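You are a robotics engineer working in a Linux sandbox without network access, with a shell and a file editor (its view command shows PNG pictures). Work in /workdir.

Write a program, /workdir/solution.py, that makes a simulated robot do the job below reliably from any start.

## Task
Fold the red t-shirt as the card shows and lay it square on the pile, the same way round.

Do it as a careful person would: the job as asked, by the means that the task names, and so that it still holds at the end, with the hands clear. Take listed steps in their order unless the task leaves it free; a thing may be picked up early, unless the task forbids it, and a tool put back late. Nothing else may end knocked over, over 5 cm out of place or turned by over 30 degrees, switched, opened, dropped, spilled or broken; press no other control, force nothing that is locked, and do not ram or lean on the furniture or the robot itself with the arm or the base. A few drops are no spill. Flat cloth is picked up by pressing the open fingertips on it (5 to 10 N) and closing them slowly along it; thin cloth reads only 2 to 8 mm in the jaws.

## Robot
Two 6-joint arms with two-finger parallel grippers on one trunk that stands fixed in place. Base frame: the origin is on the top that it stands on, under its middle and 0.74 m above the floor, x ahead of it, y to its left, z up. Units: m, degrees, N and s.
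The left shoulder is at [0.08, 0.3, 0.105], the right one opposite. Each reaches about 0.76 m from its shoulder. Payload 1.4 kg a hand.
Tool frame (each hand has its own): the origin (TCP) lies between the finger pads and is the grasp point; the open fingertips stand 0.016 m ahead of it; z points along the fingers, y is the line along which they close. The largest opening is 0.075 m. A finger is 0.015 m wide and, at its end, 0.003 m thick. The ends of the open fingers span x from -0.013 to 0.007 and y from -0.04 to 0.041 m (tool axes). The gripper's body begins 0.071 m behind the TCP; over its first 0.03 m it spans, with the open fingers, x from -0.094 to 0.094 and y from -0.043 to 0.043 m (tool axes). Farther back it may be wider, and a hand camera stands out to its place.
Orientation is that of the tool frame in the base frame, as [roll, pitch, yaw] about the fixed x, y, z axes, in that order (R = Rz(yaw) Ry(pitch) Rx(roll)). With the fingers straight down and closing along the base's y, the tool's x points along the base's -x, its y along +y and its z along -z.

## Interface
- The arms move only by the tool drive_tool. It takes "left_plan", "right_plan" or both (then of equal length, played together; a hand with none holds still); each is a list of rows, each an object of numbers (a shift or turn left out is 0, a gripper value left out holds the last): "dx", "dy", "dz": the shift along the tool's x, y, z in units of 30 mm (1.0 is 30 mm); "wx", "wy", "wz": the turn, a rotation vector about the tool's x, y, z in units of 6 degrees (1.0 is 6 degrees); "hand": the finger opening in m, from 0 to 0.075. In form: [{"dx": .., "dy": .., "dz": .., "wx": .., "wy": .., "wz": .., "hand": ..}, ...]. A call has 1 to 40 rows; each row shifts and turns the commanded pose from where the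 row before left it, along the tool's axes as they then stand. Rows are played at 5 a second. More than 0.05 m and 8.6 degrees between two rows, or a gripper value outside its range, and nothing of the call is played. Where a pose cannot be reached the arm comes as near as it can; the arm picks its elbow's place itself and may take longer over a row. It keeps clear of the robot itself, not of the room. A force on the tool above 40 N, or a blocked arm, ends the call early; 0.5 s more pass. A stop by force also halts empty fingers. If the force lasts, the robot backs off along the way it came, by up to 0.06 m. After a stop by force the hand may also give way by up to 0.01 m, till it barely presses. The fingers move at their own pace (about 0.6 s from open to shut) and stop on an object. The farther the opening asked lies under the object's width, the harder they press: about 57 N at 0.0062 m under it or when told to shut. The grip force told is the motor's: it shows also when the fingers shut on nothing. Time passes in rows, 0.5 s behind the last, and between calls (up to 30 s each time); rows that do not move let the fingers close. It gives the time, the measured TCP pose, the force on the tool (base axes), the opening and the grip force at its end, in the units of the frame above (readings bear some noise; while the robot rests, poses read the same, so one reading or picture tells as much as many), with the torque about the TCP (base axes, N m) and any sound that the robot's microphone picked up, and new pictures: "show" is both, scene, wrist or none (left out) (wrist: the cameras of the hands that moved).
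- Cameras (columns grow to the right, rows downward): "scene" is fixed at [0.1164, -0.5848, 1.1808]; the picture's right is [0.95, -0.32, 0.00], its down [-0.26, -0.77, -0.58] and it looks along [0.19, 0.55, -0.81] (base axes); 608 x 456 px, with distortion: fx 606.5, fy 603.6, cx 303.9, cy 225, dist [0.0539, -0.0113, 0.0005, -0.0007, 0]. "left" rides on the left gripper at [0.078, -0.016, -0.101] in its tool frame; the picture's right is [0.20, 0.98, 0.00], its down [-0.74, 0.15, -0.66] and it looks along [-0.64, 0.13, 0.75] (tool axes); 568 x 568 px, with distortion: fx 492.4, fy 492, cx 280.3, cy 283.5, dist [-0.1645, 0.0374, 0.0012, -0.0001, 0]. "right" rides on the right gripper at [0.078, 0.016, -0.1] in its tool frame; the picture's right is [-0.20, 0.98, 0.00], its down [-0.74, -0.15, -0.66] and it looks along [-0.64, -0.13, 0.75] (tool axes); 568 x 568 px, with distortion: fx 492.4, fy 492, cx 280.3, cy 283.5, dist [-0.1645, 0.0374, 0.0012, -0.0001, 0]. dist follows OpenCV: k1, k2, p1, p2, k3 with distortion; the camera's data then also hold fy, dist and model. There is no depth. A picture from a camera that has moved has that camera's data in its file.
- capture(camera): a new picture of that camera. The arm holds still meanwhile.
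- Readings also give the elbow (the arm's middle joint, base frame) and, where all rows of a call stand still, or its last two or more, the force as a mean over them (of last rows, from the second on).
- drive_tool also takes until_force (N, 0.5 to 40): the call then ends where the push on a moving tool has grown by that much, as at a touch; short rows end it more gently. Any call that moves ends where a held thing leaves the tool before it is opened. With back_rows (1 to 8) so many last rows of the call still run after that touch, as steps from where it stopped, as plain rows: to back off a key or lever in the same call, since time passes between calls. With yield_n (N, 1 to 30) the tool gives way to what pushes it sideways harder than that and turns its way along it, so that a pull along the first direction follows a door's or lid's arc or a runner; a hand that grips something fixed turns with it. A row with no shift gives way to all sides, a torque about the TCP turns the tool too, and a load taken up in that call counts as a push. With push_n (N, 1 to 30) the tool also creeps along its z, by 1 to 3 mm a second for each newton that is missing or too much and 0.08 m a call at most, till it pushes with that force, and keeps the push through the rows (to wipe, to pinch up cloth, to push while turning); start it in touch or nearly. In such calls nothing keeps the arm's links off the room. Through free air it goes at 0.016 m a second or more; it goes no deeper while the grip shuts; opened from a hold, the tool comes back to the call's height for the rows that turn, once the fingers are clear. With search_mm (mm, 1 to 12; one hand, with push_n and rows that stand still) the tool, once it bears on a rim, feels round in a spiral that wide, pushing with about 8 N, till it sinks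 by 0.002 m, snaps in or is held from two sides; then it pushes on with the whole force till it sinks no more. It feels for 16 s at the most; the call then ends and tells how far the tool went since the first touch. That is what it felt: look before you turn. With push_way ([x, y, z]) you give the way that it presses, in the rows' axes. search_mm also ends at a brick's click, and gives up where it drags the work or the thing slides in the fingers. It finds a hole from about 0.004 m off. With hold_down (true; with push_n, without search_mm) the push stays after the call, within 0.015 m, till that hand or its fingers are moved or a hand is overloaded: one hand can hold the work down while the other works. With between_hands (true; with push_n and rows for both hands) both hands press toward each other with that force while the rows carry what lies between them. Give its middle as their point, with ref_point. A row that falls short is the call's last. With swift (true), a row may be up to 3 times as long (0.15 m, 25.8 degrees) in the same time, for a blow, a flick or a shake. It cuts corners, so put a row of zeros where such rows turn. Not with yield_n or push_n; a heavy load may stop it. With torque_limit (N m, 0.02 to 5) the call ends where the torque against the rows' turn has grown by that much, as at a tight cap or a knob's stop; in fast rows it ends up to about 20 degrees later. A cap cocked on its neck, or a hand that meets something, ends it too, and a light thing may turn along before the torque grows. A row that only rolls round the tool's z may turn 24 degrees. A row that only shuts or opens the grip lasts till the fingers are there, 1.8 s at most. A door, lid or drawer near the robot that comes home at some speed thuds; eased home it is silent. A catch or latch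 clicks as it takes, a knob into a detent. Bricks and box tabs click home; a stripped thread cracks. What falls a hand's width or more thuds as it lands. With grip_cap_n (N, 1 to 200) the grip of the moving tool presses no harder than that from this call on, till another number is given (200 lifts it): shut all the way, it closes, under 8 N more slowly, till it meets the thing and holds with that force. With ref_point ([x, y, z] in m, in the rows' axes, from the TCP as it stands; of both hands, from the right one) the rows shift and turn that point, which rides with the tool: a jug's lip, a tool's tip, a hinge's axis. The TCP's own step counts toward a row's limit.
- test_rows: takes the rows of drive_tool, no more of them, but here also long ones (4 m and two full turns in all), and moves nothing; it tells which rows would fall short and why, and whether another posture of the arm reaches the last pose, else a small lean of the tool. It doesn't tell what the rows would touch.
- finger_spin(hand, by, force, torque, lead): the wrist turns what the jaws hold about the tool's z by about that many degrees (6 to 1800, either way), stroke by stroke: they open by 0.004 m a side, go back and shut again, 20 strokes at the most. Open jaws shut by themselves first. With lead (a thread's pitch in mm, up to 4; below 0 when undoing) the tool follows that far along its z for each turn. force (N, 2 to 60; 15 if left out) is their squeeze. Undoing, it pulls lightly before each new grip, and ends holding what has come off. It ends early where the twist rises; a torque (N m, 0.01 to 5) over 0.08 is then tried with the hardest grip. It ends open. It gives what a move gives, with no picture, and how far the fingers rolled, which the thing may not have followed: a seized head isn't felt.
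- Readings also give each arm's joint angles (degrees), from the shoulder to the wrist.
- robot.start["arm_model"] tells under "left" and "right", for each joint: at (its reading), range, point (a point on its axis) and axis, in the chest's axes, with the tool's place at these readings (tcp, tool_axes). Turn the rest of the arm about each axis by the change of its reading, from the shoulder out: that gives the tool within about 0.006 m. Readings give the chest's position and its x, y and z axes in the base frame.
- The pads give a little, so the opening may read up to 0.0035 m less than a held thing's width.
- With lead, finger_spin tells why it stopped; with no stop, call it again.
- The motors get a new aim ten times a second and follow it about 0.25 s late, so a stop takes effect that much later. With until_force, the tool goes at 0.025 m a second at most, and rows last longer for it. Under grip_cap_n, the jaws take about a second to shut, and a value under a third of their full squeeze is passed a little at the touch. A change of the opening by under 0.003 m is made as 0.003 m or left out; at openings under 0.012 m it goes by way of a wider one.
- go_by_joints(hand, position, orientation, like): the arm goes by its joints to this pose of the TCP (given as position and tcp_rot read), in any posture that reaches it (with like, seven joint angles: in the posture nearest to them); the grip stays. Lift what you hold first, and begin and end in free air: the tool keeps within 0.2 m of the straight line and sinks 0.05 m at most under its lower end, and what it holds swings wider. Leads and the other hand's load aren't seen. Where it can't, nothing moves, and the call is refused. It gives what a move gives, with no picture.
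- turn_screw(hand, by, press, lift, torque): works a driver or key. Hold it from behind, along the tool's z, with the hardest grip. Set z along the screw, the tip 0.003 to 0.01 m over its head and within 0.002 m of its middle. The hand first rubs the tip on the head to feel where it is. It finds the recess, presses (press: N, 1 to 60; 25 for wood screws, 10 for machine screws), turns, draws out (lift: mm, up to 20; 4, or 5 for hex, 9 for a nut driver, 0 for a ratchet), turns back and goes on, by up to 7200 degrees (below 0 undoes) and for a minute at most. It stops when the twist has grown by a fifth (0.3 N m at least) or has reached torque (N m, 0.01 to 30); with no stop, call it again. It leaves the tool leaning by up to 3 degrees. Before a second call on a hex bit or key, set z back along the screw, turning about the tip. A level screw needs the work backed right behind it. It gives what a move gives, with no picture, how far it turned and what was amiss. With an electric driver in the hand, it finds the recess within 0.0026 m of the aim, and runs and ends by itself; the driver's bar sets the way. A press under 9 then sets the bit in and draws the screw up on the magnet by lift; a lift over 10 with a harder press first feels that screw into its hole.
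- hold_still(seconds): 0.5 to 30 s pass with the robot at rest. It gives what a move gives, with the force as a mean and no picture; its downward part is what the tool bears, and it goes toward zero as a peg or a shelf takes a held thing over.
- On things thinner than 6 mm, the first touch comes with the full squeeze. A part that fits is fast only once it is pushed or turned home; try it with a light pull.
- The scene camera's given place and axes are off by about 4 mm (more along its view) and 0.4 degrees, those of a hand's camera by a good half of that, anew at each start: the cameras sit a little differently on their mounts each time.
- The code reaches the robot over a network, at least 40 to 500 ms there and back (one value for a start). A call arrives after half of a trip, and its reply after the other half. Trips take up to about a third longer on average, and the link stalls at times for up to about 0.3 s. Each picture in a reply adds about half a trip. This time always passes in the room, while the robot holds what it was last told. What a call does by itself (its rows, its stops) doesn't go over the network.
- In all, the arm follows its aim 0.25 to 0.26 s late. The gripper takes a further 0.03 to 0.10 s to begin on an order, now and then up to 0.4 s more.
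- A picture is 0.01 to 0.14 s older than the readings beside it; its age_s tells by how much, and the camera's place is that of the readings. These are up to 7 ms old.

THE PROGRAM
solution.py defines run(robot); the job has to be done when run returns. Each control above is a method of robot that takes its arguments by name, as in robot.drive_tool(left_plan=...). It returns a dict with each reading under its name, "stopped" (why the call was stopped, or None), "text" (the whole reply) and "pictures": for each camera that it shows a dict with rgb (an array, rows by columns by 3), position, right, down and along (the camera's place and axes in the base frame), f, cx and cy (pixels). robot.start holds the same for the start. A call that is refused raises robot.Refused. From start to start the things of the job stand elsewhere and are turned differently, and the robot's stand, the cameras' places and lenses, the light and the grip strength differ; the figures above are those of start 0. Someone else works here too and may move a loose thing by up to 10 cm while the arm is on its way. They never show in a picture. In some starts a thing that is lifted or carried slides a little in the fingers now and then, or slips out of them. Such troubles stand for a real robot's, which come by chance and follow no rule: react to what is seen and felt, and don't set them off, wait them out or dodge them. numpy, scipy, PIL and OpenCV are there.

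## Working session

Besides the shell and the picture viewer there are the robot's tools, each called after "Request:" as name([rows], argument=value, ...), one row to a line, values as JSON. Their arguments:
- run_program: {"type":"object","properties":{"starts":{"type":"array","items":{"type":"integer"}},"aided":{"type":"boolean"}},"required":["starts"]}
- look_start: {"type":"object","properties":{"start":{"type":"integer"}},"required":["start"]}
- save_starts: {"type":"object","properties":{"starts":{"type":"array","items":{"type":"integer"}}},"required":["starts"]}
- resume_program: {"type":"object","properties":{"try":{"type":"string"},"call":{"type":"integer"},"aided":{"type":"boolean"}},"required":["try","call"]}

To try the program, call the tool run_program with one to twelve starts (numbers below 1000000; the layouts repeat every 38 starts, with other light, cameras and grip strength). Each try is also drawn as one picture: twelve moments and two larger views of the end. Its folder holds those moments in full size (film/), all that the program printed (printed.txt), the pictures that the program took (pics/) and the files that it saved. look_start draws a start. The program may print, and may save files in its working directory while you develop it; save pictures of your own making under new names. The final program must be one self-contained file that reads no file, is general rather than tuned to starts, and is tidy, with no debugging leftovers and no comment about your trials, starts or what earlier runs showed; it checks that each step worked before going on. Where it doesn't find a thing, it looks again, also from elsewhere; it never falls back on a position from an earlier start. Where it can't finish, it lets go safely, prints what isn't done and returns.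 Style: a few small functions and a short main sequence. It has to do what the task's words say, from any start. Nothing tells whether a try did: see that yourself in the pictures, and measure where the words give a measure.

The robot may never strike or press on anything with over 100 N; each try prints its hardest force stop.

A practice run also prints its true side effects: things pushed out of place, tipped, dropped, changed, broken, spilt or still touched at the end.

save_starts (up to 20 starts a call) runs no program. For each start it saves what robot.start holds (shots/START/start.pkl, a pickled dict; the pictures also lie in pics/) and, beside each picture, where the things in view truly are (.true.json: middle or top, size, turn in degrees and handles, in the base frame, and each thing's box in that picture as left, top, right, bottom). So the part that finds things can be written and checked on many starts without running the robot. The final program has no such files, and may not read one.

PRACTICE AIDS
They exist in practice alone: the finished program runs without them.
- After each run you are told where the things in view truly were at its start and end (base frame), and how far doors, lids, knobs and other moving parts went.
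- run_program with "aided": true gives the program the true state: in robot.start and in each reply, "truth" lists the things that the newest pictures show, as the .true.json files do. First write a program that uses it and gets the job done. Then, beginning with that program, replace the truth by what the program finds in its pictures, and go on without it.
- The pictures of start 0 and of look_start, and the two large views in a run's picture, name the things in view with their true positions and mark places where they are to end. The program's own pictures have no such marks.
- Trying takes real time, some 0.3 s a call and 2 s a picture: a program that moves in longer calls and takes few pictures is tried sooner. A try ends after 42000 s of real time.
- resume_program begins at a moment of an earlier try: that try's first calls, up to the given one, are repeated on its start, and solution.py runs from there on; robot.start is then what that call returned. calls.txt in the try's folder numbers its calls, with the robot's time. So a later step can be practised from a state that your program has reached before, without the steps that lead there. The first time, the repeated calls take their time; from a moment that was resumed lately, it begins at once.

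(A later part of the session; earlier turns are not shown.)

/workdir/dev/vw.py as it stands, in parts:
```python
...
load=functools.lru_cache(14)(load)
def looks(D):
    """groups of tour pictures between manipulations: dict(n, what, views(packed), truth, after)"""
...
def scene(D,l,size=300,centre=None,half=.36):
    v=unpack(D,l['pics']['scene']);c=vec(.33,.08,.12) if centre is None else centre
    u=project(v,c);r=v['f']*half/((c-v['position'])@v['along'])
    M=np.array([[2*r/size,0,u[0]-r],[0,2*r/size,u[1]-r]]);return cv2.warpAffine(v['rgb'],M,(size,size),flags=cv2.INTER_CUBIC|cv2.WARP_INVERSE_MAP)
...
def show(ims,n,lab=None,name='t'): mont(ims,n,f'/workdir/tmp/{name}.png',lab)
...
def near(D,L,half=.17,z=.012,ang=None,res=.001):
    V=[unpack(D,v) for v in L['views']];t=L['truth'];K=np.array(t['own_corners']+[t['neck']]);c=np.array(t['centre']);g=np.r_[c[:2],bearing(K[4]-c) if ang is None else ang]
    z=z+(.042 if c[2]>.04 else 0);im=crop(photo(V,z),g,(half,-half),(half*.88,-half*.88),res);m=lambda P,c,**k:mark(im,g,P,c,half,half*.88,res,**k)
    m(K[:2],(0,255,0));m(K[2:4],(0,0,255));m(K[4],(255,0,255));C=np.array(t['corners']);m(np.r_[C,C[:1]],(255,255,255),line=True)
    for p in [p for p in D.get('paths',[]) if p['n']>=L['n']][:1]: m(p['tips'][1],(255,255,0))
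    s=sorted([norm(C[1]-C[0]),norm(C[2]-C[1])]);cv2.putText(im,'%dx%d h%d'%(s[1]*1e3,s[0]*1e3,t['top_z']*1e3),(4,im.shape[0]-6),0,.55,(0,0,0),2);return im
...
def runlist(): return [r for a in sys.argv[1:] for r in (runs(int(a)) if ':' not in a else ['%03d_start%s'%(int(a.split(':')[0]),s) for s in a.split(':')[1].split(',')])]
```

```bash
cd /workdir/dev; cat t70.py; cat t76.py; cat vw.py; cat harness.py x_log.py
```

```text
# overhead check in the frame of the true blue + hang frame + end frame
from vw import *
ims=[];lab=[]
for r in [r for a in sys.argv[1:] for r in (runs(int(a)) if ':' not in a else ['%03d_start%s'%(int(a.split(':')[0]),s) for s in a.split(':')[1].split(',')])]:
    D=load(r)
    for c in checks(D):
        V=[unpack(D,v) for l in c for v in l['pics'].values()];n=c[0]['n']
        tr=lambda name:next(t for l in sorted(D['log'],key=lambda l:abs(l['n']-n-4)) if l['pics'] for t in l['truth'] or [] if name in t['name']);ps=lambda t:np.r_[t['centre'][:2],t['yaw']+90]
        sh=Shape(V,is_red,STACK_TOP,9);both=Shape(V,lambda v:is_red(v)|is_blue(v),STACK_TOP,9);half=.16
        aided=bool(c[0]['truth']);T=[p for p in D['paths'] if p['n']<n and len(p['hands'])==2][-1]['tips'];g=ps(tr('blue')) if aided else np.r_[sh.centre[:2],bearing((T[-4]-T[-3]).mean(0))]
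        im=crop(photo(V,STACK_TOP,12),g,(half,-half),(half*.88,-half*.88),.001);m=lambda P,c,**k:mark(im,g,P,c,half,half*.88,.001,**k)
        m(both.rim,(0,255,0),line=True);m(sh.rim,(255,255,255),line=True);I=lambda v:np.round(np.ravel(v)*1e3).astype(int).tolist();p=local(g,sh.rim)[:,:2];h=np.divide(PILE_SIZE,2);lo,hi=sh.extent(g)
        if aided:
            t=tr('red');K=np.array(t['own_corners']+[t['neck']]);m(K[:2],(0,255,0));m(K[2:4],(0,0,255));m(K[4],(255,0,255));m(put(g,box(.22,.18)),(0,255,255),line=True)
            print(r,'edges +x+y-x-y',I([hi-h,-lo-h]),'tips',I([p.max(0)-h,-p.min(0)-h]),'both',I(np.subtract(both.extent(g),(lo,hi))[::-1]),'neck',I(local(g,K[4])[:2]),'top',I(t['top_z']-.042))
        F=[l for l in D['log'] if l['n']<n and 'scene' in l['pics']];H=[l for l in F if 'turn_over' in l['names'] and l['names'][0]=='carry'][-3]
        ims+=[scene(D,H,320,(H['tips']['left'][0]+H['tips']['right'][0])/2-.09*UP,.16),im,scene(D,F[-1],320,vec(*g[:2],.05),.16)];lab+=[r[1:].replace('start',''),'','']
show(ims,6,lab)
# hands at the flip pinch in the packet's frame, tool lean; hang skew
from vw import *
import re
I=lambda v:np.round(np.ravel(v)*1e3).astype(int).tolist()
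for r in [r for a in sys.argv[1:] for r in runs(int(a))]:
    D=load(r);N={int(l.split()[0][1:]):l for l in open(f'/workdir/runs/{r}/notes.txt') if l[0]=='#'};G=D['log']
    for i,l in enumerate(G):
        if l['names'][:2]!=['pinch','turn_over']: continue
        T=[p for p in D['paths'] if p['n']<l['n']][-1]['tips'];inw=unit(level(T[2]-T[1]).mean(0));lf=unit(T[1,0]-T[1,1]);M=np.array([inw,lf,UP])
        def red(l): return next(t for t in l['truth'] if 'red' in t['name'])
        def fr(l): a,b=l['tips']['left'][0],l['tips']['right'][0];return a,b,unit(level(a-b))
        o=[]
        for k in (i-1,i): o+=[[I(M[:2]@(G[k]['tips'][h][0]-T[1,j])) for j,h in enumerate(HANDS)]]
        lean=[[int(np.degrees(np.arcsin(G[k]['tips'][h][1][:,2]@fr(G[k])[2]))) for h in HANDS] for k in (i-1,i+1,i+2,i+3)]
        tw=[[int(np.degrees(np.arcsin(G[k]['tips'][h][1][:,1]@fr(G[k])[2]))) for h in HANDS] for k in (i-1,i+1)]
        a,b,u=fr(G[i+1]);nk=np.array(red(G[i+1])['neck']);n0=np.array(red(G[i-2])['neck'])
        print(r[1:].replace('start',''),*o,re.findall(r' o0\.0*(\d+)',N[l['n']]),'lean',*lean,'tw',*tw,'short',I([norm(n0-T[1,0])-norm(nk-a),norm(n0-T[1,1])-norm(nk-b)]),'span',I(norm(a-b)),'skew',I((nk-(a+b)/2)@u-(n0-T[1].mean(0))@lf))
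from ld import *
from util import project
from t7 import crop,mark
import functools
load=functools.lru_cache(14)(load)
def looks(D):
    """groups of tour pictures between manipulations: dict(n, what, views(packed), truth, after)"""
    out=[];last='start'
    for l in D['log']:
        if l['names'][0]=='tour':
            if 'calibrate' in l['names'] or 'find_pile' in l['names']: continue
            if not out or out[-1]['closed']: out.append(dict(n=l['n'],after=last,views=[],closed=False,truth=None))
            out[-1]['views']+=[v for c,v in l['pics'].items() if c in HANDS]
            for t in l['truth'] or []:
                if t.get('name','').startswith('red'): out[-1]['truth']=t
        elif 'tour' not in l['names']:
            if out: out[-1]['closed']=True
            for k in ('lay_by_corners','lay_by_hem','lay_over','fold_second_side','fold_hem','slide','turn_over','pat','take_off'):
                if k in l['names']: last=k.replace('lay_by_','').replace('fold_','')
    return out
def top(D,L,z=.004,box_=(.62,.0,.48,-.3),scale=.8,paths=True):
    V=[unpack(D,v) for v in L['views']];P=[p for p in D.get('paths',[]) if p['n']>=L['n']][:1]
    return paint(photo(V,z),[P[0]['tips'][1:-2,i] for i in range(len(P[0]['hands']))] if P and paths else [],P[0]['tips'][1] if P and paths else [],crop=box_,scale=scale)
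def scene(D,l,size=300,centre=None,half=.36):
    v=unpack(D,l['pics']['scene']);c=vec(.33,.08,.12) if centre is None else centre
    u=project(v,c);r=v['f']*half/((c-v['position'])@v['along'])
    M=np.array([[2*r/size,0,u[0]-r],[0,2*r/size,u[1]-r]]);return cv2.warpAffine(v['rgb'],M,(size,size),flags=cv2.INTER_CUBIC|cv2.WARP_INVERSE_MAP)
def runs(no): return sorted([p.split('/')[-1] for p in glob.glob(f'/workdir/runs/{no:03d}_start*')],key=lambda s:int(s.split('start')[1]))
def show(ims,n,lab=None,name='t'): mont(ims,n,f'/workdir/tmp/{name}.png',lab)
def sheet(D,L,box_=(.55,.0,.42,-.28),scale=.85,z=.004,truth=True):
    V=[unpack(D,v) for v in L['views']];t=L['truth'];K=np.array(t['own_corners']+[t['neck']]) if t and truth else [];P=[p for p in D.get('paths',[]) if p['n']>=L['n']][:1]
    return paint(photo(V,z),[put(np.r_[g[:2],0],box(.012,.012)) for g in (P[0]['tips'][1] if P else [])],dots=K,crop=box_,scale=scale)
def table(no,rows,n=4,**k):
    ims=[];lab=[]
    for s,ks in rows:
        D=load(f'{no:03d}_start{s}');L=looks(D)
        for i in ks: ims.append(sheet(D,L[i],**k));lab.append('%d %d %s'%(s,i,L[i]['after']))
    show(ims,n,lab)
def near(D,L,half=.17,z=.012,ang=None,res=.001):
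    V=[unpack(D,v) for v in L['views']];t=L['truth'];K=np.array(t['own_corners']+[t['neck']]);c=np.array(t['centre']);g=np.r_[c[:2],bearing(K[4]-c) if ang is None else ang]
    z=z+(.042 if c[2]>.04 else 0);im=crop(photo(V,z),g,(half,-half),(half*.88,-half*.88),res);m=lambda P,c,**k:mark(im,g,P,c,half,half*.88,res,**k)
    m(K[:2],(0,255,0));m(K[2:4],(0,0,255));m(K[4],(255,0,255));C=np.array(t['corners']);m(np.r_[C,C[:1]],(255,255,255),line=True)
    for p in [p for p in D.get('paths',[]) if p['n']>=L['n']][:1]: m(p['tips'][1],(255,255,0))
    s=sorted([norm(C[1]-C[0]),norm(C[2]-C[1])]);cv2.putText(im,'%dx%d h%d'%(s[1]*1e3,s[0]*1e3,t['top_z']*1e3),(4,im.shape[0]-6),0,.55,(0,0,0),2);return im
def room_of(D,n):
    r=Room.__new__(Room);r.__dict__.update(D['room']);b=troom.LY[n%38]['folded blue t-shirt'];r.pile=np.r_[b["centre"][:2],wrap(b["yaw"]+90)];r.free=depth_in(depth_in(r.free|(np.abs(local(r.pile,CELLS)[...,:2])<(.135,.115)).all(-1))>-.02)>.02;r.keep_off(r.pile);return r
def checks(D):
    """for each stack, the last set of overhead pictures"""
    out=[];cur=[]
    for l in D['log']:
        if 'turn_over' in l['names'] and cur: out.append(cur[-8:]);cur=[]
        if l['names'][0]=='tour' and {'check_edges','smooth_and_check'}&set(l['names']): cur.append(l)
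    return out+[cur[-8:]]*bool(cur)
def runlist(): return [r for a in sys.argv[1:] for r in (runs(int(a)) if ':' not in a else ['%03d_start%s'%(int(a.split(':')[0]),s) for s in a.split(':')[1].split(',')])]


# ==== development harness (not part of the final program) ====
import os as _os, pickle as _pickle, sys as _sys, time as _time, traceback as _tb
_KNOWN = {h + '_' + k for h in HANDS for k in ('position', 'tcp_rot', 'contact_force', 'mean force', 'ft_torque', 'opening', 'grasp_force', 'joint angles', 'elbow')} | {'time_s', 'chest position', 'chest axes', 'head pan, tilt'}
_LOG = []; _FILE = [None]; _STATE = {}
def note(*a):
    if _FILE[0] is None: _FILE[0] = open('notes.txt', 'w')
    print(*[np.round(x, 3).tolist() if isinstance(x, (np.ndarray, float, np.floating)) else x for x in a], file=_FILE[0], flush=True)
def _pack(v): return {**v, 'rgb': cv2.imencode('.jpg', v['rgb'], [cv2.IMWRITE_JPEG_QUALITY, 93, cv2.IMWRITE_JPEG_SAMPLING_FACTOR, cv2.IMWRITE_JPEG_SAMPLING_FACTOR_444])[1], 'unhidden': None}
class Spy:
    def __init__(s, robot): s.r = robot; s.start = robot.start; s.Refused = robot.Refused; s.n = 0
    def drive_tool(s, **k):
        f = _sys._getframe(2); names = []
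        while f and len(names) < 4:
            if not f.f_code.co_name.startswith(('<', '_')) and f.f_code.co_name not in ('travel', 'tries', 'go', 'play') and f.f_code.co_name not in names: names.append(f.f_code.co_name)
            f = f.f_back
        if names[0] in _STATE.get('scene', ()) and names[:2] != ['park', 'tour']: k['show'] = 'both' if k['show'] == 'wrist' else 'scene'
        t = _time.time(); r = s.r.drive_tool(**k); s.n += 1; A = _STATE['arms']; A.reply = r
        hands = [h for h in HANDS if h + '_plan' in k]
        extra = [l[:220] for l in r['text'].split('\n') if l and l.split(':')[0].strip() not in _KNOWN and 'joints allow' not in l and 'so far' not in l]
        note('#%d' % s.n, '<'.join(names[:3]), 't=%.0f real=%.0f rows=%d%s' % (r['time_s'], _time.time() - t, len(k[hands[0] + '_plan']), 'S' * k['swift']),
             *['%s%s e%s F%s o%.4f' % (h[0], np.round(A.pose(h)[0] * 1e3).astype(int).tolist(), np.round((A.pose(h)[0] - posed(h, A.q[h], A.errors[h])[0]) * 1e3).astype(int).tolist(), np.round(r[h + '_contact_force']).astype(int).tolist(), r[h + '_opening']) for h in hands], *extra)
        if extra: print('#%d' % s.n, names[:2], *[e[:150] for e in extra])
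        _LOG.append(dict(n=s.n, names=names, time=r['time_s'], truth=r.get('truth'), pics={c: _pack(A.view(c) if c in HANDS else p) for c, p in r['pictures'].items()},
                         tips={h: A.pose(h) for h in HANDS}, state=_pickle.dumps({a: getattr(A, a) for a in ('q', 'sent', 'way', 'push', 'errors')})))
        return r
    def go_by_joints(s, **k):
        r = s.r.go_by_joints(**k); s.n += 1; note('#%d anchor' % s.n, k['hand']); return r
_init = Arms.__init__
def _spied(s, robot): _STATE['arms'] = s; _init(s, Spy(robot))
Arms.__init__ = _spied
def save():
    A = _STATE['arms']
    _pickle.dump(dict(log=_LOG, optics=A.optics, errors=A.errors, **{k: v for k, v in _STATE.items() if k != 'arms'}), open('log.pkl', 'wb'))
def start_no(): return int(_os.getcwd().split('start')[-1].split('_')[0])
def resumed(robot, run):
    A = Arms(robot); D = _pickle.load(open(f'/workdir/runs/{run}/log.pkl', 'rb'))
    e = min(D['log'], key=lambda l: abs(l['time'] - robot.start['time_s'])); print('resumed at', e['n'], e['names'], e['time'], robot.start['time_s'])
    for k, v in _pickle.loads(e['state']).items(): setattr(A, k, v)
    A.sent = {h: A.command(h, A.q[h]) for h in HANDS}; A.optics = D['optics']; A.robot.n = e['n']; return A, D
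def _who(k=2):
    f = _sys._getframe(k)
    while f.f_code.co_name.startswith(('<', '_')): f = f.f_back
    return f.f_code.co_name
def _watch(owner, name, tell):
    inner = owner[name] if isinstance(owner, dict) else getattr(owner, name)
    def _outer(*a, **k):
        try: r = inner(*a, **k)
        except Failed as e:
            note('   ', name + '<' + _who(), 'FAILED', str(e)); raise
        note('   ', name + '<' + _who(), *tell(r, *a, **k)); return r
    owner.__setitem__(name, _outer) if isinstance(owner, dict) else setattr(owner, name, _outer)
_G = globals()
_watch(Shape, 'fit', lambda r, *a, **k: r)
_watch(Shape, 'strayed', lambda r, *a: [r])
_watch(_G, 'tighten', lambda r, *a: [r])
_watch(_G, 'packet_frame', lambda r, s, *a: [*r, 'out', beyond(*r, s.rim).max()])
_watch(_G, 'shows_print', lambda r, s: [r, int(s.holes.sum())])
_watch(_G, 'strip_place', lambda r, *a: r)
_watch(_G, 'out_of_the_way', lambda r, *a: [r])
_watch(_G, 'flip_places', lambda r, *a: r)
_watch(_G, 'pile_frame', lambda r, *a: [r])
_watch(_G, 'half_frame', lambda r, s, side: ['side', side, 'off', r[1], 'even', is_even(s, r[0], side), s.border(r[0], -side, np.linspace(0.03 - LENGTH, -0.22, 7))])
_watch(_G, 'hem_corners', lambda r, *a: [r])
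_watch(_G, 'plan_push', lambda r, room, a, b: [a, b, r and r.end])
_watch(_G, 'flat_frame', lambda r, s: r or [None])
_watch(_G, 'relief', lambda r, *a: [np.percentile(r[0][r[1] > .2] - PILE_TOP, [10, 50, 90, 99])])
_press_on = press_on
def press_on(arms, shirt, path, *a):
    note('    path', _who(), np.round(path.cost).astype(int).tolist(), 'spins', [int(s[0]) for s in path.spins], 'cpu %.0f rss %d' % (_time.process_time(), __import__('resource').getrusage(0).ru_maxrss // 1024))
    _STATE.setdefault('paths', []).append(dict(n=arms.robot.n, tips=path.tips, hands=path.hands, rim=shirt.rim)); save()
    return _press_on(arms, shirt, path, *a)
_Room = Room.__init__
def _room(s, *a, **k): _Room(s, *a, **k); _STATE['room'] = dict(free=s.free, fixed=s.fixed.astype(np.float32), from_card=s.from_card, home=None)
Room.__init__ = _room
_run = run
```

```bash
cd /workdir/dev; cat parts/f_shirt.py
```

```text
# ------------------------------------------------------------------------------------------- the shirt's shapes

# Length, half the body's width, half the folded width, and how much cloth a pinch at an edge takes.
LENGTH, BODY, STRIP, BITE = 0.44, 0.155, 0.088, 0.022
# The width of the flap that a side fold makes at the hem, and how far above the hem that fold is pinched.
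FLAP, HEM_GRIP = 0.068, 0.05
NECK = [(-0.05, -0.14), (-0.012, -0.058), (0, -0.05), (-0.008, 0), (0, 0.05), (-0.012, 0.058), (-0.05, 0.14)]
HALF_FOLDED = [(-0.19, -0.14), (-0.197, -0.18), (-0.115, -0.225), *NECK[:-1], (-0.03, STRIP),
               (-LENGTH, STRIP), (-LENGTH, -0.135), (-0.19, -0.14)]


def sided(outline, side):
    """An outline of a shirt whose left side (1) is folded in, for either side."""
    return (np.array(outline) * [1, side])[::side]


def end_of(depth, half_width):
    """The outline of a square end at the origin, with its two sides."""
    return [(depth, half_width), (0, half_width), (0, -half_width), (depth, -half_width)]


def shows_print(shirt):
    return shirt.holes.sum() * CELL ** 2 > 0.001


def hem_frame(shirt, depth):
    """The pose of the hem, if it shows with so much of both sides. No end that is near the print is the hem."""
    hem, miss = shirt.fit(end_of(depth, BODY))
    near_print = shows_print(shirt) and np.median(local(hem, CELLS[shirt.holes])[:, 0]) < 0.14
    return hem if miss < 0.28 and not near_print else None


def hem_corners(shirt, trail):
    """The ends of the hem, if it shows as a square end, or as a straight edge from the corner that trailed."""
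    hem = hem_frame(shirt, 0.11)
    if hem is not None:
        return put(hem, [(0, BODY), (0, -BODY)])
    points, _, angles = shirt.tips()
    for first in np.argsort(-dot(points, trail))[:int(trail.any())]:
        for other in points[np.maximum(angles, angles[first]) < 120]:
            edge = np.linspace(points[first], other, 12)
            if 0.2 < norm(edge[0] - other) < 0.28 and np.abs(shirt.inside(edge)).max() < 0.014:
                return edge[[0, -1]]
    return None


def flat_frame(shirt):
    """The pose of a shirt that lies spread out and where its hem ends, or None if it doesn't."""
    hem = hem_frame(shirt, 0.17)
    length = 0 if hem is None else shirt.extreme(hem, (1, 0), y=(-0.08, 0.08))[0]
    return (shifted(hem, length), -length) if 0.31 < length < 0.47 else None


def half_frame(shirt, side):
    """A half-folded shirt's pose, going by its folded edge, and how far its collar lies toward the open side."""
    pose, miss = shirt.fit(sided(HALF_FOLDED, side))
    if miss > 0.6:
        raise Failed("the first side is not folded in straight")
    pose = shirt.fit(sided([(-0.04, STRIP), (-LENGTH, STRIP), (-LENGTH, 0)], side), pose, (0.02, 0.02, 5))[0]
    top = shirt.extreme(pose, (1, 0), y=(-0.08, 0.08))[0]
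    collar = shirt.fit(sided(NECK[:-1], side), shifted(pose, top), (0.012, 0.035, 12))[0]
    return pose, -0.7 * side * local(pose, collar)[1]


def is_even(shirt, pose, side):
    """Whether a half-folded shirt has its full length, and a straight open side at about its due distance."""
    xs = np.linspace(0.03 - LENGTH, -0.25, 7)
    border = shirt.border(pose, -side, xs)
    line = np.polyval(np.polyfit(xs, border, 1), xs)
    return (shirt.extreme(pose, (1, 0), y=(-0.08, 0.08))[0] > -0.028 and np.abs(border - line).max() < 0.009
            and BODY - 0.042 < line.min() and line.max() < BODY + 0.025)


def packet_frame(shirt, angle):
    """Pose and size of a folded shirt whose collar points roughly along angle."""
    pose, size = np.r_[shirt.centre[:2], angle], PILE_SIZE
    for within in (30, 6):
        pose, miss = shirt.fit(box(*size), pose, (0.015, 0.015, within))
        low, high = shirt.extent(pose)
        pose, size = shifted(pose, *(low + high) / 2), high - low
    if miss > 0.8 or np.abs(size - PILE_SIZE).max() > 0.03 or beyond(pose, size, shirt.rim).max() > 0.025:
        raise Failed("the folded shirt is not square or not of the pile's size")
    return pose, size


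def collar_offset(shirt, pose):
    """How far a folded shirt's collar lies from the middle of its width."""
    top = shifted(pose, shirt.extreme(pose, (1, 0))[0])
    return abs(local(pose, shirt.fit([(-0.02, -0.075), *NECK[1:-1], (-0.02, 0.075)], top, (0.012, 0.045, 15))[0])[1])


def collar_marks(pile, pose):
    """How strongly dark seams show where the collar of a folded shirt at this pose would be."""
    patch, total = put(pose, grid(np.arange(0.04, 0.08, CELL), np.arange(-0.045, 0.045, CELL))), 0
    for view in pile.views:
        seams = np.abs(tints(view, 2)[2] - tints(view, 7)[2]) * view["unhidden"]
        total = total + at(from_above(view, np.dstack([seams, view["unhidden"]]), PILE_TOP), patch).sum(0)
    return total[0] / (total[1] + 1)


def pile_frame(pile):
    pose = pile.fit(PILE_OUTLINE)[0]
    pose = max(pose, shifted(pose, 0, 0, 180), key=lambda way: collar_marks(pile, way))
    pose, miss = pile.fit(PILE_OUTLINE, pose, (0.015, 0.015, 8))
    if miss > 0.5:
        raise Failed("the pile was not made out")
    return pose


# ------------------------------------------------------------------------------------------- where to work on it

PLACES = grid(np.arange(0.1, 0.56, 0.015), np.arange(-0.39, 0.4, 0.015), np.arange(-180, 180, 7.5))

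# The hands' way up from a packet's fold, and down onto the pile.
FLIP_GRIP = 0.068
FLIP_LIFT = np.array([[(x, y, z) for y in (FLIP_GRIP, -FLIP_GRIP)]
                      for x, z in ((-0.09, 0.006), (-0.058, 0.1), (-0.032, 0.215))])
FLIP_LAY = np.array([[(x, y, z + PILE_TOP) for y in (-FLIP_GRIP, FLIP_GRIP)] for x, z in (
    (0.146, 0.22), (0.119, 0.18), (0.084, 0.145), (0.029, 0.09), (-0.026, 0.038), (-0.068, 0.02))])

# How much a push may turn the pile in a metre, and how long it may be.
PUSH_BENDS, PUSH_LENGTHS = np.arange(-180, 181, 30)[:, None], np.arange(0, 0.19, 0.012)


def arc(start, end):
    """The way of points that are folded over from start to end."""
    t = np.linspace(0, np.pi, 7)[:, None, None]
    rise = 0.42 * norm(end - start)[:, None] * np.sin(t)
    return start + (end - start) * (t / (2 * np.pi) + (1 - np.cos(t)) / 4) + rise * UP


def laying(length, far):
    """Distance from its end point, and height, along the way of a hand that lays down a hanging cloth.

    The hand starts at far; if that is less than the cloth's length, the rest is laid as a pleat.
    """
    near = 0.18 + (length - far) / 2
    slope = [(far - share * length, (0.98 - 0.96 * share) * length) for share in (0.55, 0.72)]
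    if far < length:
        slope = [(near, length - 0.9 * (far - near)), (near - 0.02, 0.06), (near / 2 + 0.01, 0.045)]
    between = ((far + slope[0][0]) / 2, (length + slope[0][1]) / 2 - 0.005)
    return np.array([(far, length + 0.06), (far, length - 0.015), between, *slope, (0.04, 0.03), (0, 0.007)])


def laying_back(end, length, far, width):
    """The (left, right) places of hands that lay a cloth down along -x."""
    return np.array([[(end + x, y, z) for y in (width / 2, -width / 2)] for x, z in laying(length, far)])


def laying_sideways(side):
    """The (left, right) places of hands that lay a shirt down by the line of its first fold."""
    way = laying(STRIP + 0.24, STRIP + 0.29)
    way[0, 1] -= 0.03
    ends = (-0.017 - BITE, HEM_GRIP - LENGTH)[::side]
    return np.array([[(x, side * (STRIP - y), z) for x in ends] for y, z in way])


def on_trunk(x, half_width):
    """For all places, the cost of a rectangle of cloth being near the trunk."""
    trunk = -dot(turn(UP, -PLACES[:, 2]), level(PLACES)[:, None])
    return excess(0.08 - norm(trunk - np.clip(trunk, (x[0], -half_width, 0), (x[1], half_width, 0))), 0.015)


def lay_cost(room, lay):
    """For all places, the rough cost of the hands' way while they lay the shirt down."""
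    way = np.r_[lay[1:], (lay[-4:-1] + lay[-3:]) / 2]
    return strain(put(PLACES, lay[[0, -4, -3, -1]])) + room.brushing(put(PLACES, way)).sum((1, 2))


def cheapest(rough, *planners, places=PLACES, tries=7):
    """The least cost of all places, and that place. Paths are planned and counted in for those of least rough cost."""
    guess, found = rough.copy(), []
    for _ in range(tries):
        k = guess.argmin()
        extra = 0.5 * sum(planner(places[k]).cost.sum() for planner in planners)
        found.append((rough[k] + extra, k))
        apart = norm(wrap(places - places[k]) / np.resize([0.04, 0.04, 12], places.shape[1]))
        guess = np.maximum(guess, rough + extra * np.exp(-apart ** 2))
    return min(found)[0], places[min(found)[1]]


def plan_fold(room, tips, yaw, lean, spins=()):
    """The path of a fold. Where the hands come close, each pair of the given spins is tried to keep them apart."""
    pairs = [list(pair[:, None] + [0, 180]) for pair in grid(spins, spins)]
    return best_of(plan(room, HANDS, tips[:, left_first(tips)], yaw, lean, spins=pair) for pair in pairs or [None])


def plan_hang(room, grips, yaw, lay, slack=15, spins=None):
    """A path that lifts the shirt by its grips, spreads the hands above the start of lay, and goes along that."""
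    halfway = level(0.65 * grips + 0.35 * lay[0]) + lay[0, 0, 2] / 2 * UP
    loose = min(norm(grips[0] - grips[1]), norm(lay[0, 0] - lay[0, 1]))
    tips = np.r_[[grips], narrowed(np.array([halfway, lay[0]]), loose), lay]
    return plan(room, HANDS, tips, yaw + heading(tips) - heading(tips)[0], slack=slack, spins=spins)


def strip_place(room, side):
    """Where to lay the shirt with this side folded in, so that the other folds can be made there."""
    lay, outline = laying_sideways(side), along(sided(HALF_FOLDED, side), 0.11)[0]
    edge = np.array([(0.015 - LENGTH, -side * (BODY - 0.012), 0), (-0.125, -side * 0.225, 0)])
    hem = np.array([(0.012 - LENGTH, y, 0) for y in (0.063, -0.063)])
    second = arc(edge, edge * [1, -1, 1] - vec(0, 2 * side * STRIP))
    last = arc(hem, hem * [0, 1, 1] + (-0.03, 0, 0.018))
    rough = (2 * room.crowding(put(PLACES, outline), 0.02) + 6 * room.crowding(put(PLACES, edge), 0.04)
             + on_trunk((-LENGTH, 0), STRIP) + lay_cost(room, lay)
             + least_strain(put(PLACES, second[[0, -1]])) + 0.7 * least_strain(put(PLACES, last[::3])))
    return cheapest(rough, lambda place: plan_fold(room, put(place, last), place[2] + 90, 0.45),
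                    lambda place: plan_hang(room, put(place, lay[-1] * [1, -1, 0]), place[2], put(place, lay)), tries=14)


def fold_line(hem, side, border=BODY, middle=-0.008):
    """The (left, right) ends of the fold that takes in a shirt's right side (side 1) or its left."""
    return np.array([(-0.03, -side * (middle + STRIP)), (hem, -side * (border - FLAP))])[::side]


def first_cost(room, ends):
    return 2 * strain(ends[..., None, :, :]) + room.crowding(ends, 0.06) + room.brushing(ends).sum(-1)


def flat_lay(room, grips, yaw):
    """The hands' way to lay the shirt flat by its hem, with a pleat where the table is short."""
    found = []
    for length in (0.41, 0.365, 0.32):
        lay = laying_back(BITE - length, LENGTH - BITE, length - BITE, 0.26)
        onward = [cost + first_cost(room, put(PLACES, fold_line(-length, side)))
                  for side, (cost, _) in room.strips.items()]
        rough = (lay_cost(room, lay) + on_trunk((-length, 0), BODY) + np.min(onward, 0)
                 + 0.5 * room.crowding(put(PLACES, [*NECK[::2], (-length, BODY), (-length, -BODY)]), 0.035)
                 + 0.1 * room.crowding(put(PLACES, [(-0.15, 0.22), (-0.15, -0.22)]), 0))
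        cost, place = cheapest(rough, lambda place: plan_hang(room, grips, yaw, put(place, lay)))
        found.append((cost + excess(LENGTH - length, 0.05), put(place, lay)))
    return min(found, key=lambda option: option[0])[1]


def open_lay(room, grips, yaw):
    """The hands' way to lay the shirt down by its cuffs, so that they can reach its hem afterwards."""
    lay, hem = laying_back(-0.28, 0.36, 0.37, 0.485), put(PLACES, [(0, BODY), (0, -BODY)])
    lay[-2:, :, 2] += 0.02
    body = put(PLACES, grid([0.07, -0.056, -0.14, -0.224], [-0.15, -0.05, 0.05, 0.15]))
    rough = (lay_cost(room, lay) + on_trunk((-0.28, 0), 0.22)
             + (0.5 * room.brushing(hem) + excess(0.12 - room.distance(hem + 0.08 * UP), 0.025)).sum(1)
             + room.crowding(hem, 0.07) + 2 * least_strain(hem[:, None]) + 3 * room.crowding(put(PLACES, lay[-1]), 0.05)
             + room.crowding(body, 0) + 8 * (room.distance(body) == 0).sum(1))
    return put(cheapest(rough, lambda place: plan_hang(room, grips, yaw, put(place, lay), 45))[1], lay)


def packet_crowding(room, poses, margin=0.02):
    """Cost of a folded shirt at each of the poses lacking room, or catching on something."""
    rim = np.linspace(box(*PILE_SIZE)[:-1], box(*PILE_SIZE)[1:], 7, endpoint=False)
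    catching = excess(0.025 - at(room.from_things, put(poses, rim)).min((-1, -2)), 0.009)
    return room.crowding(put(poses, grid([-0.5, 0, 0.5], [-0.5, 0, 0.5]) * PILE_SIZE), margin) + catching


def out_of_the_way(room):
    """The place for the pile, nearest to its own, that leaves room to spread the shirt out."""
    shifts = grid(np.arange(-20, 21), np.arange(-20, 21), [0]) * 0.02
    places, shift = room.own_place() + shifts, norm(shifts)
    cost = (packet_crowding(room, places, 0.04) + 20 * shift + 2 * (shift > 0)
            + excess(0.5 - norm(level(places) - vec(0.25)), 0.035)
            + np.min([stretch(hand, level(places)) for hand in HANDS], 0))
    return places[cost.argmin()]


def lane(pose, size, pile):
    """The width of the lane between a rectangle and the pile."""
    lines = np.stack([pose[..., 2], pose[..., 2] + 90, pile[..., 2], pile[..., 2] + 90])
    spans = [np.abs(toward(lines - p[..., 2])[..., :2]) @ s for p, s in ((pose, size), (pile, PILE_SIZE))]
    return (np.abs(dot(toward(lines), level(pose - pile))) - sum(spans) / 2).max(0)


def too_near(packet, pile):
    """Cost of the packet, or of the hands that take it by its fold, being near the pile."""
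    fold = put(packet, FLIP_LIFT[0, :, :2].mean(0)) + packet * UP
    return excess(0.04 - lane(packet, PILE_SIZE, pile), 0.012) + excess(0.03 - lane(fold, (0.09, 0.37), pile), 0.012)


def turning_over(lift, lay):
    """The (left, right) way of hands that lift a packet, swing it round in front of the trunk and lay it down."""
    order = left_first(np.r_[lift, lay])
    ends = np.array([lift[-1], lay[0]])[:, order]
    angles, share = wrap(bearing(ends[:, 0] - ends[:, 1]) - 90) + 90, np.array([[1 / 3], [2 / 3]])
    middles = ends[1].mean(0) + (1 - share) * level(ends[0] - ends[1]).mean(0)
    spans = FLIP_GRIP * toward(angles[0] + share * (angles[1] - angles[0])) * [[1], [-1]]
    return np.r_[lift[:, order], middles[:, None] + spans, lay[:, order]]


def plan_flip(room, lift, lay):
    tips = turning_over(lift, lay)
    return plan(room, HANDS, tips, heading(tips), lean=1.0, steady=60)


def off_arc(starts, goal):
    """Rough cost of pushing the pile from the starts to the goal, which is best done along one slight arc."""
    far, swing = norm(level(goal - starts)), wrap(goal - starts)[:, 2]
    slant = np.abs(wrap(4 * (bearing(goal - starts) - goal[2] + swing / 2))) / 4
    wrists = level(starts) + 0.2 * unit(level(starts - goal))
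    return (30 * far + (swing / (3 + 80 * far)) ** 4 + excess(far * np.sin(np.radians(slant)), 0.02)
            + excess(np.min([norm(level(wrists - BASE[hand])) for hand in HANDS], 0) - 0.43, 0.025))


def flip_strain(pairs):
    """Rough cost of the hands' way with a packet: high up and far out they have to lean, which wrings it."""
    far = norm(level(pairs - [BASE[hand] for hand in HANDS])) + pairs[..., 2] / 2
    return strain(pairs) + excess(far - 0.57, 0.035).max((-1, -2))


def flip_places(room, packet):
    """Where the packet and the pile are to lie, so that both hands can turn the one over onto the other."""
    room.keep_off()
    spots = np.r_[[packet], PLACES[::5]]
    docks = room.pile - grid(np.arange(-0.26, 0.45, 0.02), np.arange(-0.44, 0.45, 0.02), np.arange(-60, 61, 10))
    spot_cost = packet_crowding(room, spots) + 3 * (spots != packet).any(1) + np.abs(wrap(spots - packet)[:, 2]) / 45
    dock_cost = packet_crowding(room, docks, 0.05) + off_arc(docks, room.own_place()) + 2 * (docks != room.pile).any(1)
    options, rough = [], []
    for order in (1, -1):
        lifting = spot_cost + flip_strain(put(spots, FLIP_LIFT[:, ::order]))
        landing = dock_cost + flip_strain(put(docks, FLIP_LAY[:, ::order]))
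        i, j = grid(np.argsort(lifting)[:1000], np.argsort(landing)[:100]).astype(int).T
        options.append(np.c_[spots[i], docks[j]])
        rough.append(lifting[i] + landing[j] + too_near(spots[i], docks[j])
                     + excess(0.04 - lane(spots[i], PILE_SIZE, (docks[j] + room.pile) / 2), 0.012))
    best = cheapest(np.concatenate(rough), lambda o: plan_flip(room, put(o[:3], FLIP_LIFT), put(o[3:], FLIP_LAY)),
                    places=np.concatenate(options), tries=12)[1]
    room.keep_off(room.pile)
    return best[:3], best[3:]


def slide_way(room, start, goal):
    """Poses by which a packet gets to the goal without brushing anything."""
    change = np.r_[(goal - start)[:2], wrap(goal[2] - start[2])]
    vias = grid(np.arange(-0.16, 0.17, 0.02), np.arange(-0.16, 0.17, 0.02), [0, 0.5, 1])
    vias = np.c_[vias[:, :2] + change[:2] / 2, vias[:, 2] * change[2]][:, None]
    share = np.linspace(0, 1, 9)[1:, None]
    ways = start + np.concatenate([0 * vias, vias * share, vias + (change - vias) * share], 1)
    effort = ((np.diff(ways, axis=1) * [60, 60, 0.06]) ** 2).sum((1, 2))
    return ways[(packet_crowding(room, ways).sum(1) + effort).argmin(), ::2]


def plan_either(room, tips, yaw, lean, slack):
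    """The path of whichever hand goes along tips better."""
    return best_of(plan(room, (hand,), tips[:, None], yaw[:, None], lean, slack) for hand in HANDS)


@dataclass
class Slide:
    """The fingertips' path, the pose to which it takes a folded shirt, their opening and their downward force."""
    path: Path
    end: np.ndarray
    opening: float
    force: float


def plan_slide(room, start, goal):
    """The open fingertips take the packet along by its middle."""
    way = slide_way(room, start, goal)
    return Slide(plan_either(room, level(way), way[:, 2] + 90, 0, 90), goal, 0.075, 5)


def plan_tow(room, start, goal):
    """The shut fingertips draw the pile from near its middle, lest it tip; where the way is narrow, they push it."""
    way = slide_way(room, start, goal)
    crowding = packet_crowding(room, way)
    if crowding.max() > crowding[[0, -1]].max() + 8:
        return plan_push(room, start, goal)
    tips = level(way) + 0.035 * toward(bearing(goal - start) + way[:, 2] - way[-1, 2]) + PILE_TOP * UP
    return Slide(plan_either(room, tips, way[:, 2], 0, 90), way[-1], 0, 6)


def pushes(room, starts):
    """The pile's pose, the fingertips' place and yaw, and the cost, for each start, face, bend and length of push."""
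    face, depth = np.array([[0, 90, 180, 270], np.tile(PILE_SIZE, 2) / 2 + 0.013])[..., None, None]
    swing = PUSH_BENDS * PUSH_LENGTHS
    yaw = starts[:, 2, None, None, None] + face + swing
    poses = put(starts, PUSH_LENGTHS[:, None] * toward(face + swing / 2)) + (yaw - face)[..., None] * UP
    tips = (level(poses) + 0.01 * UP - (depth + 0.03 * (PUSH_LENGTHS == 0))[..., None] * toward(yaw)
            + 0.00006 * PUSH_BENDS[..., None] * toward(yaw - 90))
    axes = tool(yaw[:, :, :1, :, None, None] + [[0], [180]], np.outer([1, -1], [0, 20, 40]))
    hands = np.min([rated(room, hand, tips[:, :, :1, :, None, None], axes)[2] + [3, 1, 0] for hand in HANDS], -1)
    cost = 2 * np.maximum.accumulate(hands, -2).min((0, -1)) + (PUSH_BENDS / 130) ** 4 + (PUSH_LENGTHS / 0.09) ** 4 + 3
    return poses, tips, yaw, cost + 2 * np.maximum.accumulate(packet_crowding(room, poses) + room.brushing(tips), -1)


def plan_push(room, start, goal):
    """The first of the pushes on the pile's lowest shirt that best take it to the goal, or None if none would help."""
    def amiss(poses):
        return excess(norm(level(goal - poses)), 0.009) + excess(np.abs(wrap(goal - poses)[..., 2]), 10)

    poses, tips, yaw, cost = pushes(room, start[None])
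    ends, costs, firsts, best = poses.reshape(-1, 3), cost.ravel(), np.arange(cost.size), (amiss(start), 0)
    for _ in range(4):
        k = (costs + amiss(ends)).argmin()
        best = min(best, (costs[k] + amiss(ends[k]), firsts[k]))
        order = np.argsort(costs + 100 * norm(level(goal - ends)) + (wrap(goal - ends)[:, 2] / 8) ** 2)
        kept = order[np.sort(np.unique(ends[order] // [0.025, 0.025, 10], axis=0, return_index=True)[1])[:30]]
        ends, _, _, further = pushes(room, ends[kept])
        ends, costs, firsts = ends.reshape(-1, 3), (costs[kept] + further.T).T.ravel(), firsts[kept].repeat(cost.size)
    *push, length = np.unravel_index(best[1], cost.shape)
    way = (*push, np.unique(np.linspace(0, length, 6).round().astype(int)))
    return Slide(plan_either(room, tips[way], yaw[way], -0.5, 0), poses[way][-1], 0.075, 0) if length else None
```

```bash
cd /workdir/dev; cat parts/g_moves.py; sed -n 1,60p parts/a_base.py
```

```text
# ----------------------------------------------------------------------------------------------------- looking

def close_views(arms, room, target, count):
    hand = nearer_hand(target)
    return arms.tour(hand, view_postures(room, hand, target, count))


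def overhead_views(arms, room, pose, z):
    """Pictures from straight above the corners and the edges of a folded shirt."""
    marks = np.linspace(box(*PILE_SIZE)[:-1], box(*PILE_SIZE)[1:], 2, endpoint=False, axis=1).reshape(-1, 2)
    postures = [overhead_posture(room, target) for target in put(pose, marks) + z * UP]
    return [view for hand in HANDS for view in arms.tour(hand, [q for owner, q in postures if owner == hand])]


def wide_views(arms, postures):
    return [view for hand in HANDS for view in arms.tour(hand, mirrored(hand, postures))]


def find(arms, room, views, test, z):
    """The shape of a shirt, with more looks where the views miss it or cut it off."""
    try:
        shape = Shape(views, test, z, doubt=0.1)
    except Failed:
        views = views + wide_views(arms, np.r_[TABLE_VIEWS, ROOM_VIEWS])
        shape = Shape(views, test, z, doubt=0.3)
    for _ in range(3):
        blind = shape.rim[at(depth_in(shape.unseen), shape.rim) > -0.008]
        if len(blind) < 3:
            break
        views = views + close_views(arms, room, blind[len(blind) // 2], 1)
        shape = Shape(views, test, z, doubt=0.1)
    return shape


def survey(arms, room, z=0.004):
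    return find(arms, room, wide_views(arms, TABLE_VIEWS), is_red, z)


def inspect(arms, room, near, test, z):
    """The shape of a folded shirt, seen from right above it."""
    for _ in range(3):
        shape = find(arms, room, close_views(arms, room, vec(*near[:2], z), 3), test, z)
        if norm(shape.centre[:2] - near[:2]) < 0.05:
            break
        near = shape.centre
    return shape


def find_packet(arms, room, near, under=0.0):
    shirt = inspect(arms, room, near, is_red, under + 0.012)
    return shirt, *packet_frame(shirt, near[2])


def find_stack(arms, room, near):
    """The shirt on the pile, which has to cover the pile and show its front."""
    shirt, pose, size = find_packet(arms, room, near, PILE_TOP)
    blue, other = votes(shirt.views, is_blue, PILE_TOP - 0.005)
    if (beyond(pose, size, CELLS[(blue > 1.5) & (other < 0.5)]) > 0.02).sum() * CELL ** 2 > 0.0001:
        raise Failed("the shirt does not lie square on the pile")
    red, other = votes(shirt.views, is_red, shirt.z)
    if ((other > red) & (beyond(pose, size, CELLS) < -0.02)).sum() * CELL ** 2 < 0.001:
        raise Failed("the shirt's front is not on top")
    return shirt, pose, size


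def check_neat(shirt, near):
    """Measures the shirt on the pile from overhead, and how far its edges can lie from those of the pile under it."""
    both = Shape(shirt.views, lambda view: is_red(view) | is_blue(view), shirt.z, doubt=9)
    pose, size = packet_frame(shirt, near[2])
    if (np.abs(size - PILE_SIZE).max() > 0.021 or beyond(pose, size, shirt.rim).max() > 0.015
            or collar_offset(Shape(shirt.views, is_red, PILE_TOP, doubt=1), pose) > 0.025):
        raise Failed("the shirt on the pile is not neat")
    if (np.abs(both.extent(pose)) - np.divide(PILE_FACE, 2) + np.abs(size - PILE_SIZE) / 2).max() > 0.021:
        raise Failed("the shirt does not lie square on the pile")


def find_pile(arms, room, near):
    pile = inspect(arms, room, near, is_blue, 0.035)
    return pile, pile_frame(pile), PILE_SIZE


# ---------------------------------------------------------------------------------------------- handling cloth

def press_on(arms, shirt, path, opening, force):
    """Sets the open fingertips on the path's first point, unless the shirt has been moved."""
    if path.cost.max() > 150:
        raise Missed("the hands cannot make the next move")
    arms.travel({hand: arms.solve(hand, *goal) for hand, goal in path.step(0).goals.items()}, opening, show="wrist")
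    if norm(shirt.centre - arms.room.doubted) > 0.005 and shirt.strayed(list(map(arms.view, path.hands))) > 0.2:
        arms.room.doubted = shirt.centre
        raise Missed("the shirt seems to have been moved")
    try:
        arms.go(path.step(1, 0.03 * UP, speed=0.2), path.step(1, 0.014 * UP, rows=1), path.step(1, 0.002 * UP, rows=3),
                path.step(1, rows=2, press=force))
    except Failed as trouble:
        raise Missed(trouble) from None


def pinch(arms, shirt, path, opening=0.036, force=6):
    press_on(arms, shirt, path, opening, force)
    arms.go(Step(dict.fromkeys(path.hands), 0), path.step(1, 0.02 * UP, rows=2))
    if not all(map(arms.holds, path.hands)):
        raise Missed("the fingers shut on no cloth")


def carry(arms, path, first, last, speed):
    arms.go(*path.steps(first, last, speed))
    if not all(map(arms.holds, path.hands)):
        raise Failed("the cloth slipped out of the fingers")


def let_go(arms, path, opening=0.02):
    arms.go(Step(dict.fromkeys(path.hands), opening), path.step(-2, speed=0.08), path.step(-1))
    arms.trail = unit(level(path.tips[-4] - path.tips[-3]).mean(0))
    arms.park()


def tighten(arms, path, k, lag):
    """Draws the hands apart at a point of the path until the cloth holds them back; returns their distance."""
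    for width in np.arange(arms.span() + lag, norm(path.tips[-3, 0] - path.tips[-3, 1]) + 0.095, lag):
        arms.go(path.step(k, width=width, speed=0.2))
        if width - arms.span() > lag:
            break
    return arms.span()


def hang_and_lay(arms, room, shirt, grips, yaw, lay, opening=0.036, slack=15, lag=0.015):
    """Pinches the shirt at grips, lets it hang from a taut edge and lays it down along lay."""
    path = plan_hang(room, grips, yaw, lay, slack)
    pinch(arms, shirt, path, opening)
    carry(arms, path, 2, 4, 0.2)
    path = plan_hang(room, grips, yaw, narrowed(lay, tighten(arms, path, 3, lag) - 0.002), spins=path.spins)
    for first, last, speed in ((4, 5, 0.1), (5, 6, 0.1), (6, -2, 0.13)):
        carry(arms, path, first, last, speed)
    let_go(arms, path)


def fold_over(arms, room, shirt, points, inward, land, speed, lean, spins=()):
    """Pinches the shirt's edge near two points and folds it over; land tells where the held cloth goes."""
    edge = np.array([shirt.edge(point, inward) for point in points])
    tips = arc(edge + BITE * inward, land(edge + BITE * inward))
    tips[0] = edge + 0.01 * inward
    path = plan_fold(room, tips, bearing(inward) + 90, lean, spins)
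    pinch(arms, shirt, path)
    carry(arms, path, 2, 5, speed)
    carry(arms, path, 5, -2, speed)
    let_go(arms, path)


def heap_up(arms, room, shirt, cells, z):
    """Takes the shirt by one of the cells, at height z, and lets it down on the open table."""
    spot = room.open_spot()
    grip = level(cells[norm(cells - spot).argmin()])
    tips = np.array([grip, grip, (grip + spot) / 2, spot, spot]) + np.outer([z, 0.2, 0.33, 0.3, 0.04], UP)
    path = plan_either(room, tips, np.full(5, room.pile[2]), 0, 90)
    pinch(arms, shirt, path, 0.045)
    carry(arms, path, 2, -2, 0.15)
    let_go(arms, path, 0.04)


def slide(arms, path, force):
    """Takes the fingertips along a path that slides a folded shirt. They keep their force, or else their height."""
    last, rise = len(path.tips) - 3, 0
    for k in range(1, last + 1):
        lag = path.tips[k, 0] - arms.pose(path.hands[0])[0]
        if norm(level(lag)) > 0.045:
            raise Failed("the fingertips have stuck")
        rise = np.clip(-lag[2] if force else rise + 0.7 * lag[2], -0.012, 0.012)
        arms.go(path.step(min(k + 1, last), rise * UP + (k == last) * level(lag), speed=0.08, spin=40, press=force))
    arms.go(path.step(-2, speed=0.1), path.step(-1))
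    arms.park()


def put_down(arms):
    """Lays whatever the hands hold up on free table, lets go and parks them."""
    lifted = [hand for hand in HANDS if arms.holds(hand) and arms.pose(hand)[0][2] > 0.05]
    for z in (0.25, 0.04) if lifted else ():
        goals, arms.trail = dict.fromkeys(HANDS, PARKED), vec(0)
        for hand in lifted:
            spot = arms.room.open_spot() + vec(0, 0.12 * SIDE[hand] * (len(lifted) - 1), z)
            goals[hand] = spot, tool(bearing(spot - BASE[hand]))
        with suppress(Failed):
            arms.go(Step(goals, speed=0.15))
    poses = {hand: arms.pose(hand) for hand in HANDS}
    low = {hand: (level(tip) + HOVER * UP, axes) for hand, (tip, axes) in poses.items() if tip[2] < HOVER}
    with suppress(Failed):
        arms.go(Step(dict.fromkeys(HANDS), 0.04), Step(low, speed=0.15))
    with suppress(Failed):
        arms.park()


@contextmanager
def may_miss(arms, kind=Missed):
    """Lets go after a missed hold, so that the step can be tried again."""
    try:
        yield
    except kind as trouble:
        print("Looking again:", trouble)
        put_down(arms)


def persistent(step):
    """Repeats a step, which begins with a look, while it misses its hold."""
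    def tries(arms, room, *known):
        for _ in range(3):
            with may_miss(arms):
                return step(arms, room, *known)
        raise Failed("the fingers got no hold of the shirt")
    return tries


"""Fold the red t-shirt as the card shows and lay it square on the pile, the same way round.

Units are metres and degrees. A pose on the table is (x, y, angle). A shirt's frame has its origin in the middle
of the neck line and its x axis from the hem to the collar; a folded shirt's origin is its middle.
"""
import re
from contextlib import contextmanager, suppress
from dataclasses import dataclass

import cv2
import numpy as np
from scipy import ndimage
from scipy.spatial import cKDTree
from scipy.spatial.transform import Rotation

UP = np.array([0, 0, 1.0])
ATTEMPTS = 7


class Failed(Exception):
    """A step did not leave the shirt as it should."""


class Missed(Failed):
    """A step did not get hold of the shirt, which still lies as it did."""


# ---------------------------------------------------------------------------------------------------- geometry

def vec(x, y=0.0, z=0.0):
    return np.array([x, y, z], float)


def dot(a, b):
    return (a * b).sum(-1)


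def norm(v):
    return np.linalg.norm(v, axis=-1)


def unit(v):
    return v / np.maximum(norm(v), 1e-9)[..., None]


def level(v):
    return v * [1, 1, 0]


def wrap(angle):
    return (angle + 180) % 360 - 180


def toward(angle):
    a = np.radians(angle)
    return np.stack([np.cos(a), np.sin(a), np.zeros_like(a)], -1)


def bearing(v):
    return np.degrees(np.arctan2(v[..., 1], v[..., 0]))
```

```bash
cd /workdir/dev; cat t75.py; cat > t83.py <<'E'
# flip film: packet before, scene frames of the flip, after
from vw import *
ims=[];lab=[]
for r in runlist():
    D=load(r);G=D['log'];L=looks(D)
    for i,l in enumerate(G):
        if l['names'][:2]!=['pinch','turn_over']: continue
        k=max(j for j,x in enumerate(L) if x['n']<l['n'])
        a=dict(L[k]);a['views']=a['views'][-3:]
        row=[near(D,a,.15)]
        for g in G[i:i+4]:
            c=(g['tips']['left'][0]+g['tips']['right'][0])/2;c[2]=c[2]*.6
            row+=[scene(D,g,300,c,.16)]
        b=dict(L[k+1]);b['views']=b['views'][:3];row+=[near(D,b,.15)]
        ims+=row;lab+=[r[1:].replace('start','')]+['']*5
show(ims,6,lab)
E
python t83.py 48:278,279,280,282,283,284
```

```text
# neck / hem / centre in the hands' frame during the flip
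from vw import *
I=lambda v:np.round(np.ravel(v)*1e3).astype(int).tolist()
for r in [r for a in sys.argv[1:] for r in runs(int(a))]:
    D=load(r);L=[l for l in D['log'] if 'turn_over' in l['names'] and l['names'][0] in('pinch','carry') and l['pics'] and l['truth']]
    for l in L:
        t=next((t for t in l['truth'] if 'red' in t['name']),None)
        if t is None: continue
        a,b=l['tips']['left'][0],l['tips']['right'][0];g=np.r_[((a+b)/2)[:2],bearing(a-b)-90];K=local(g,np.array(t['own_corners'][:2]+[t['neck'],t['centre']]))
        if l['names'][0]=='pinch': print('\n'+r[1:].replace('start',''),end=' ')
        print('|',*I(K[:,1]),end=' ')
        if l['names'][0]=='carry' and 0.2<a[2]: print('(nx%d z%d dz%d)'%(K[2,0]*1e3,t['neck'][2]*1e3,(a[2]-b[2])*1e3),end='')
```

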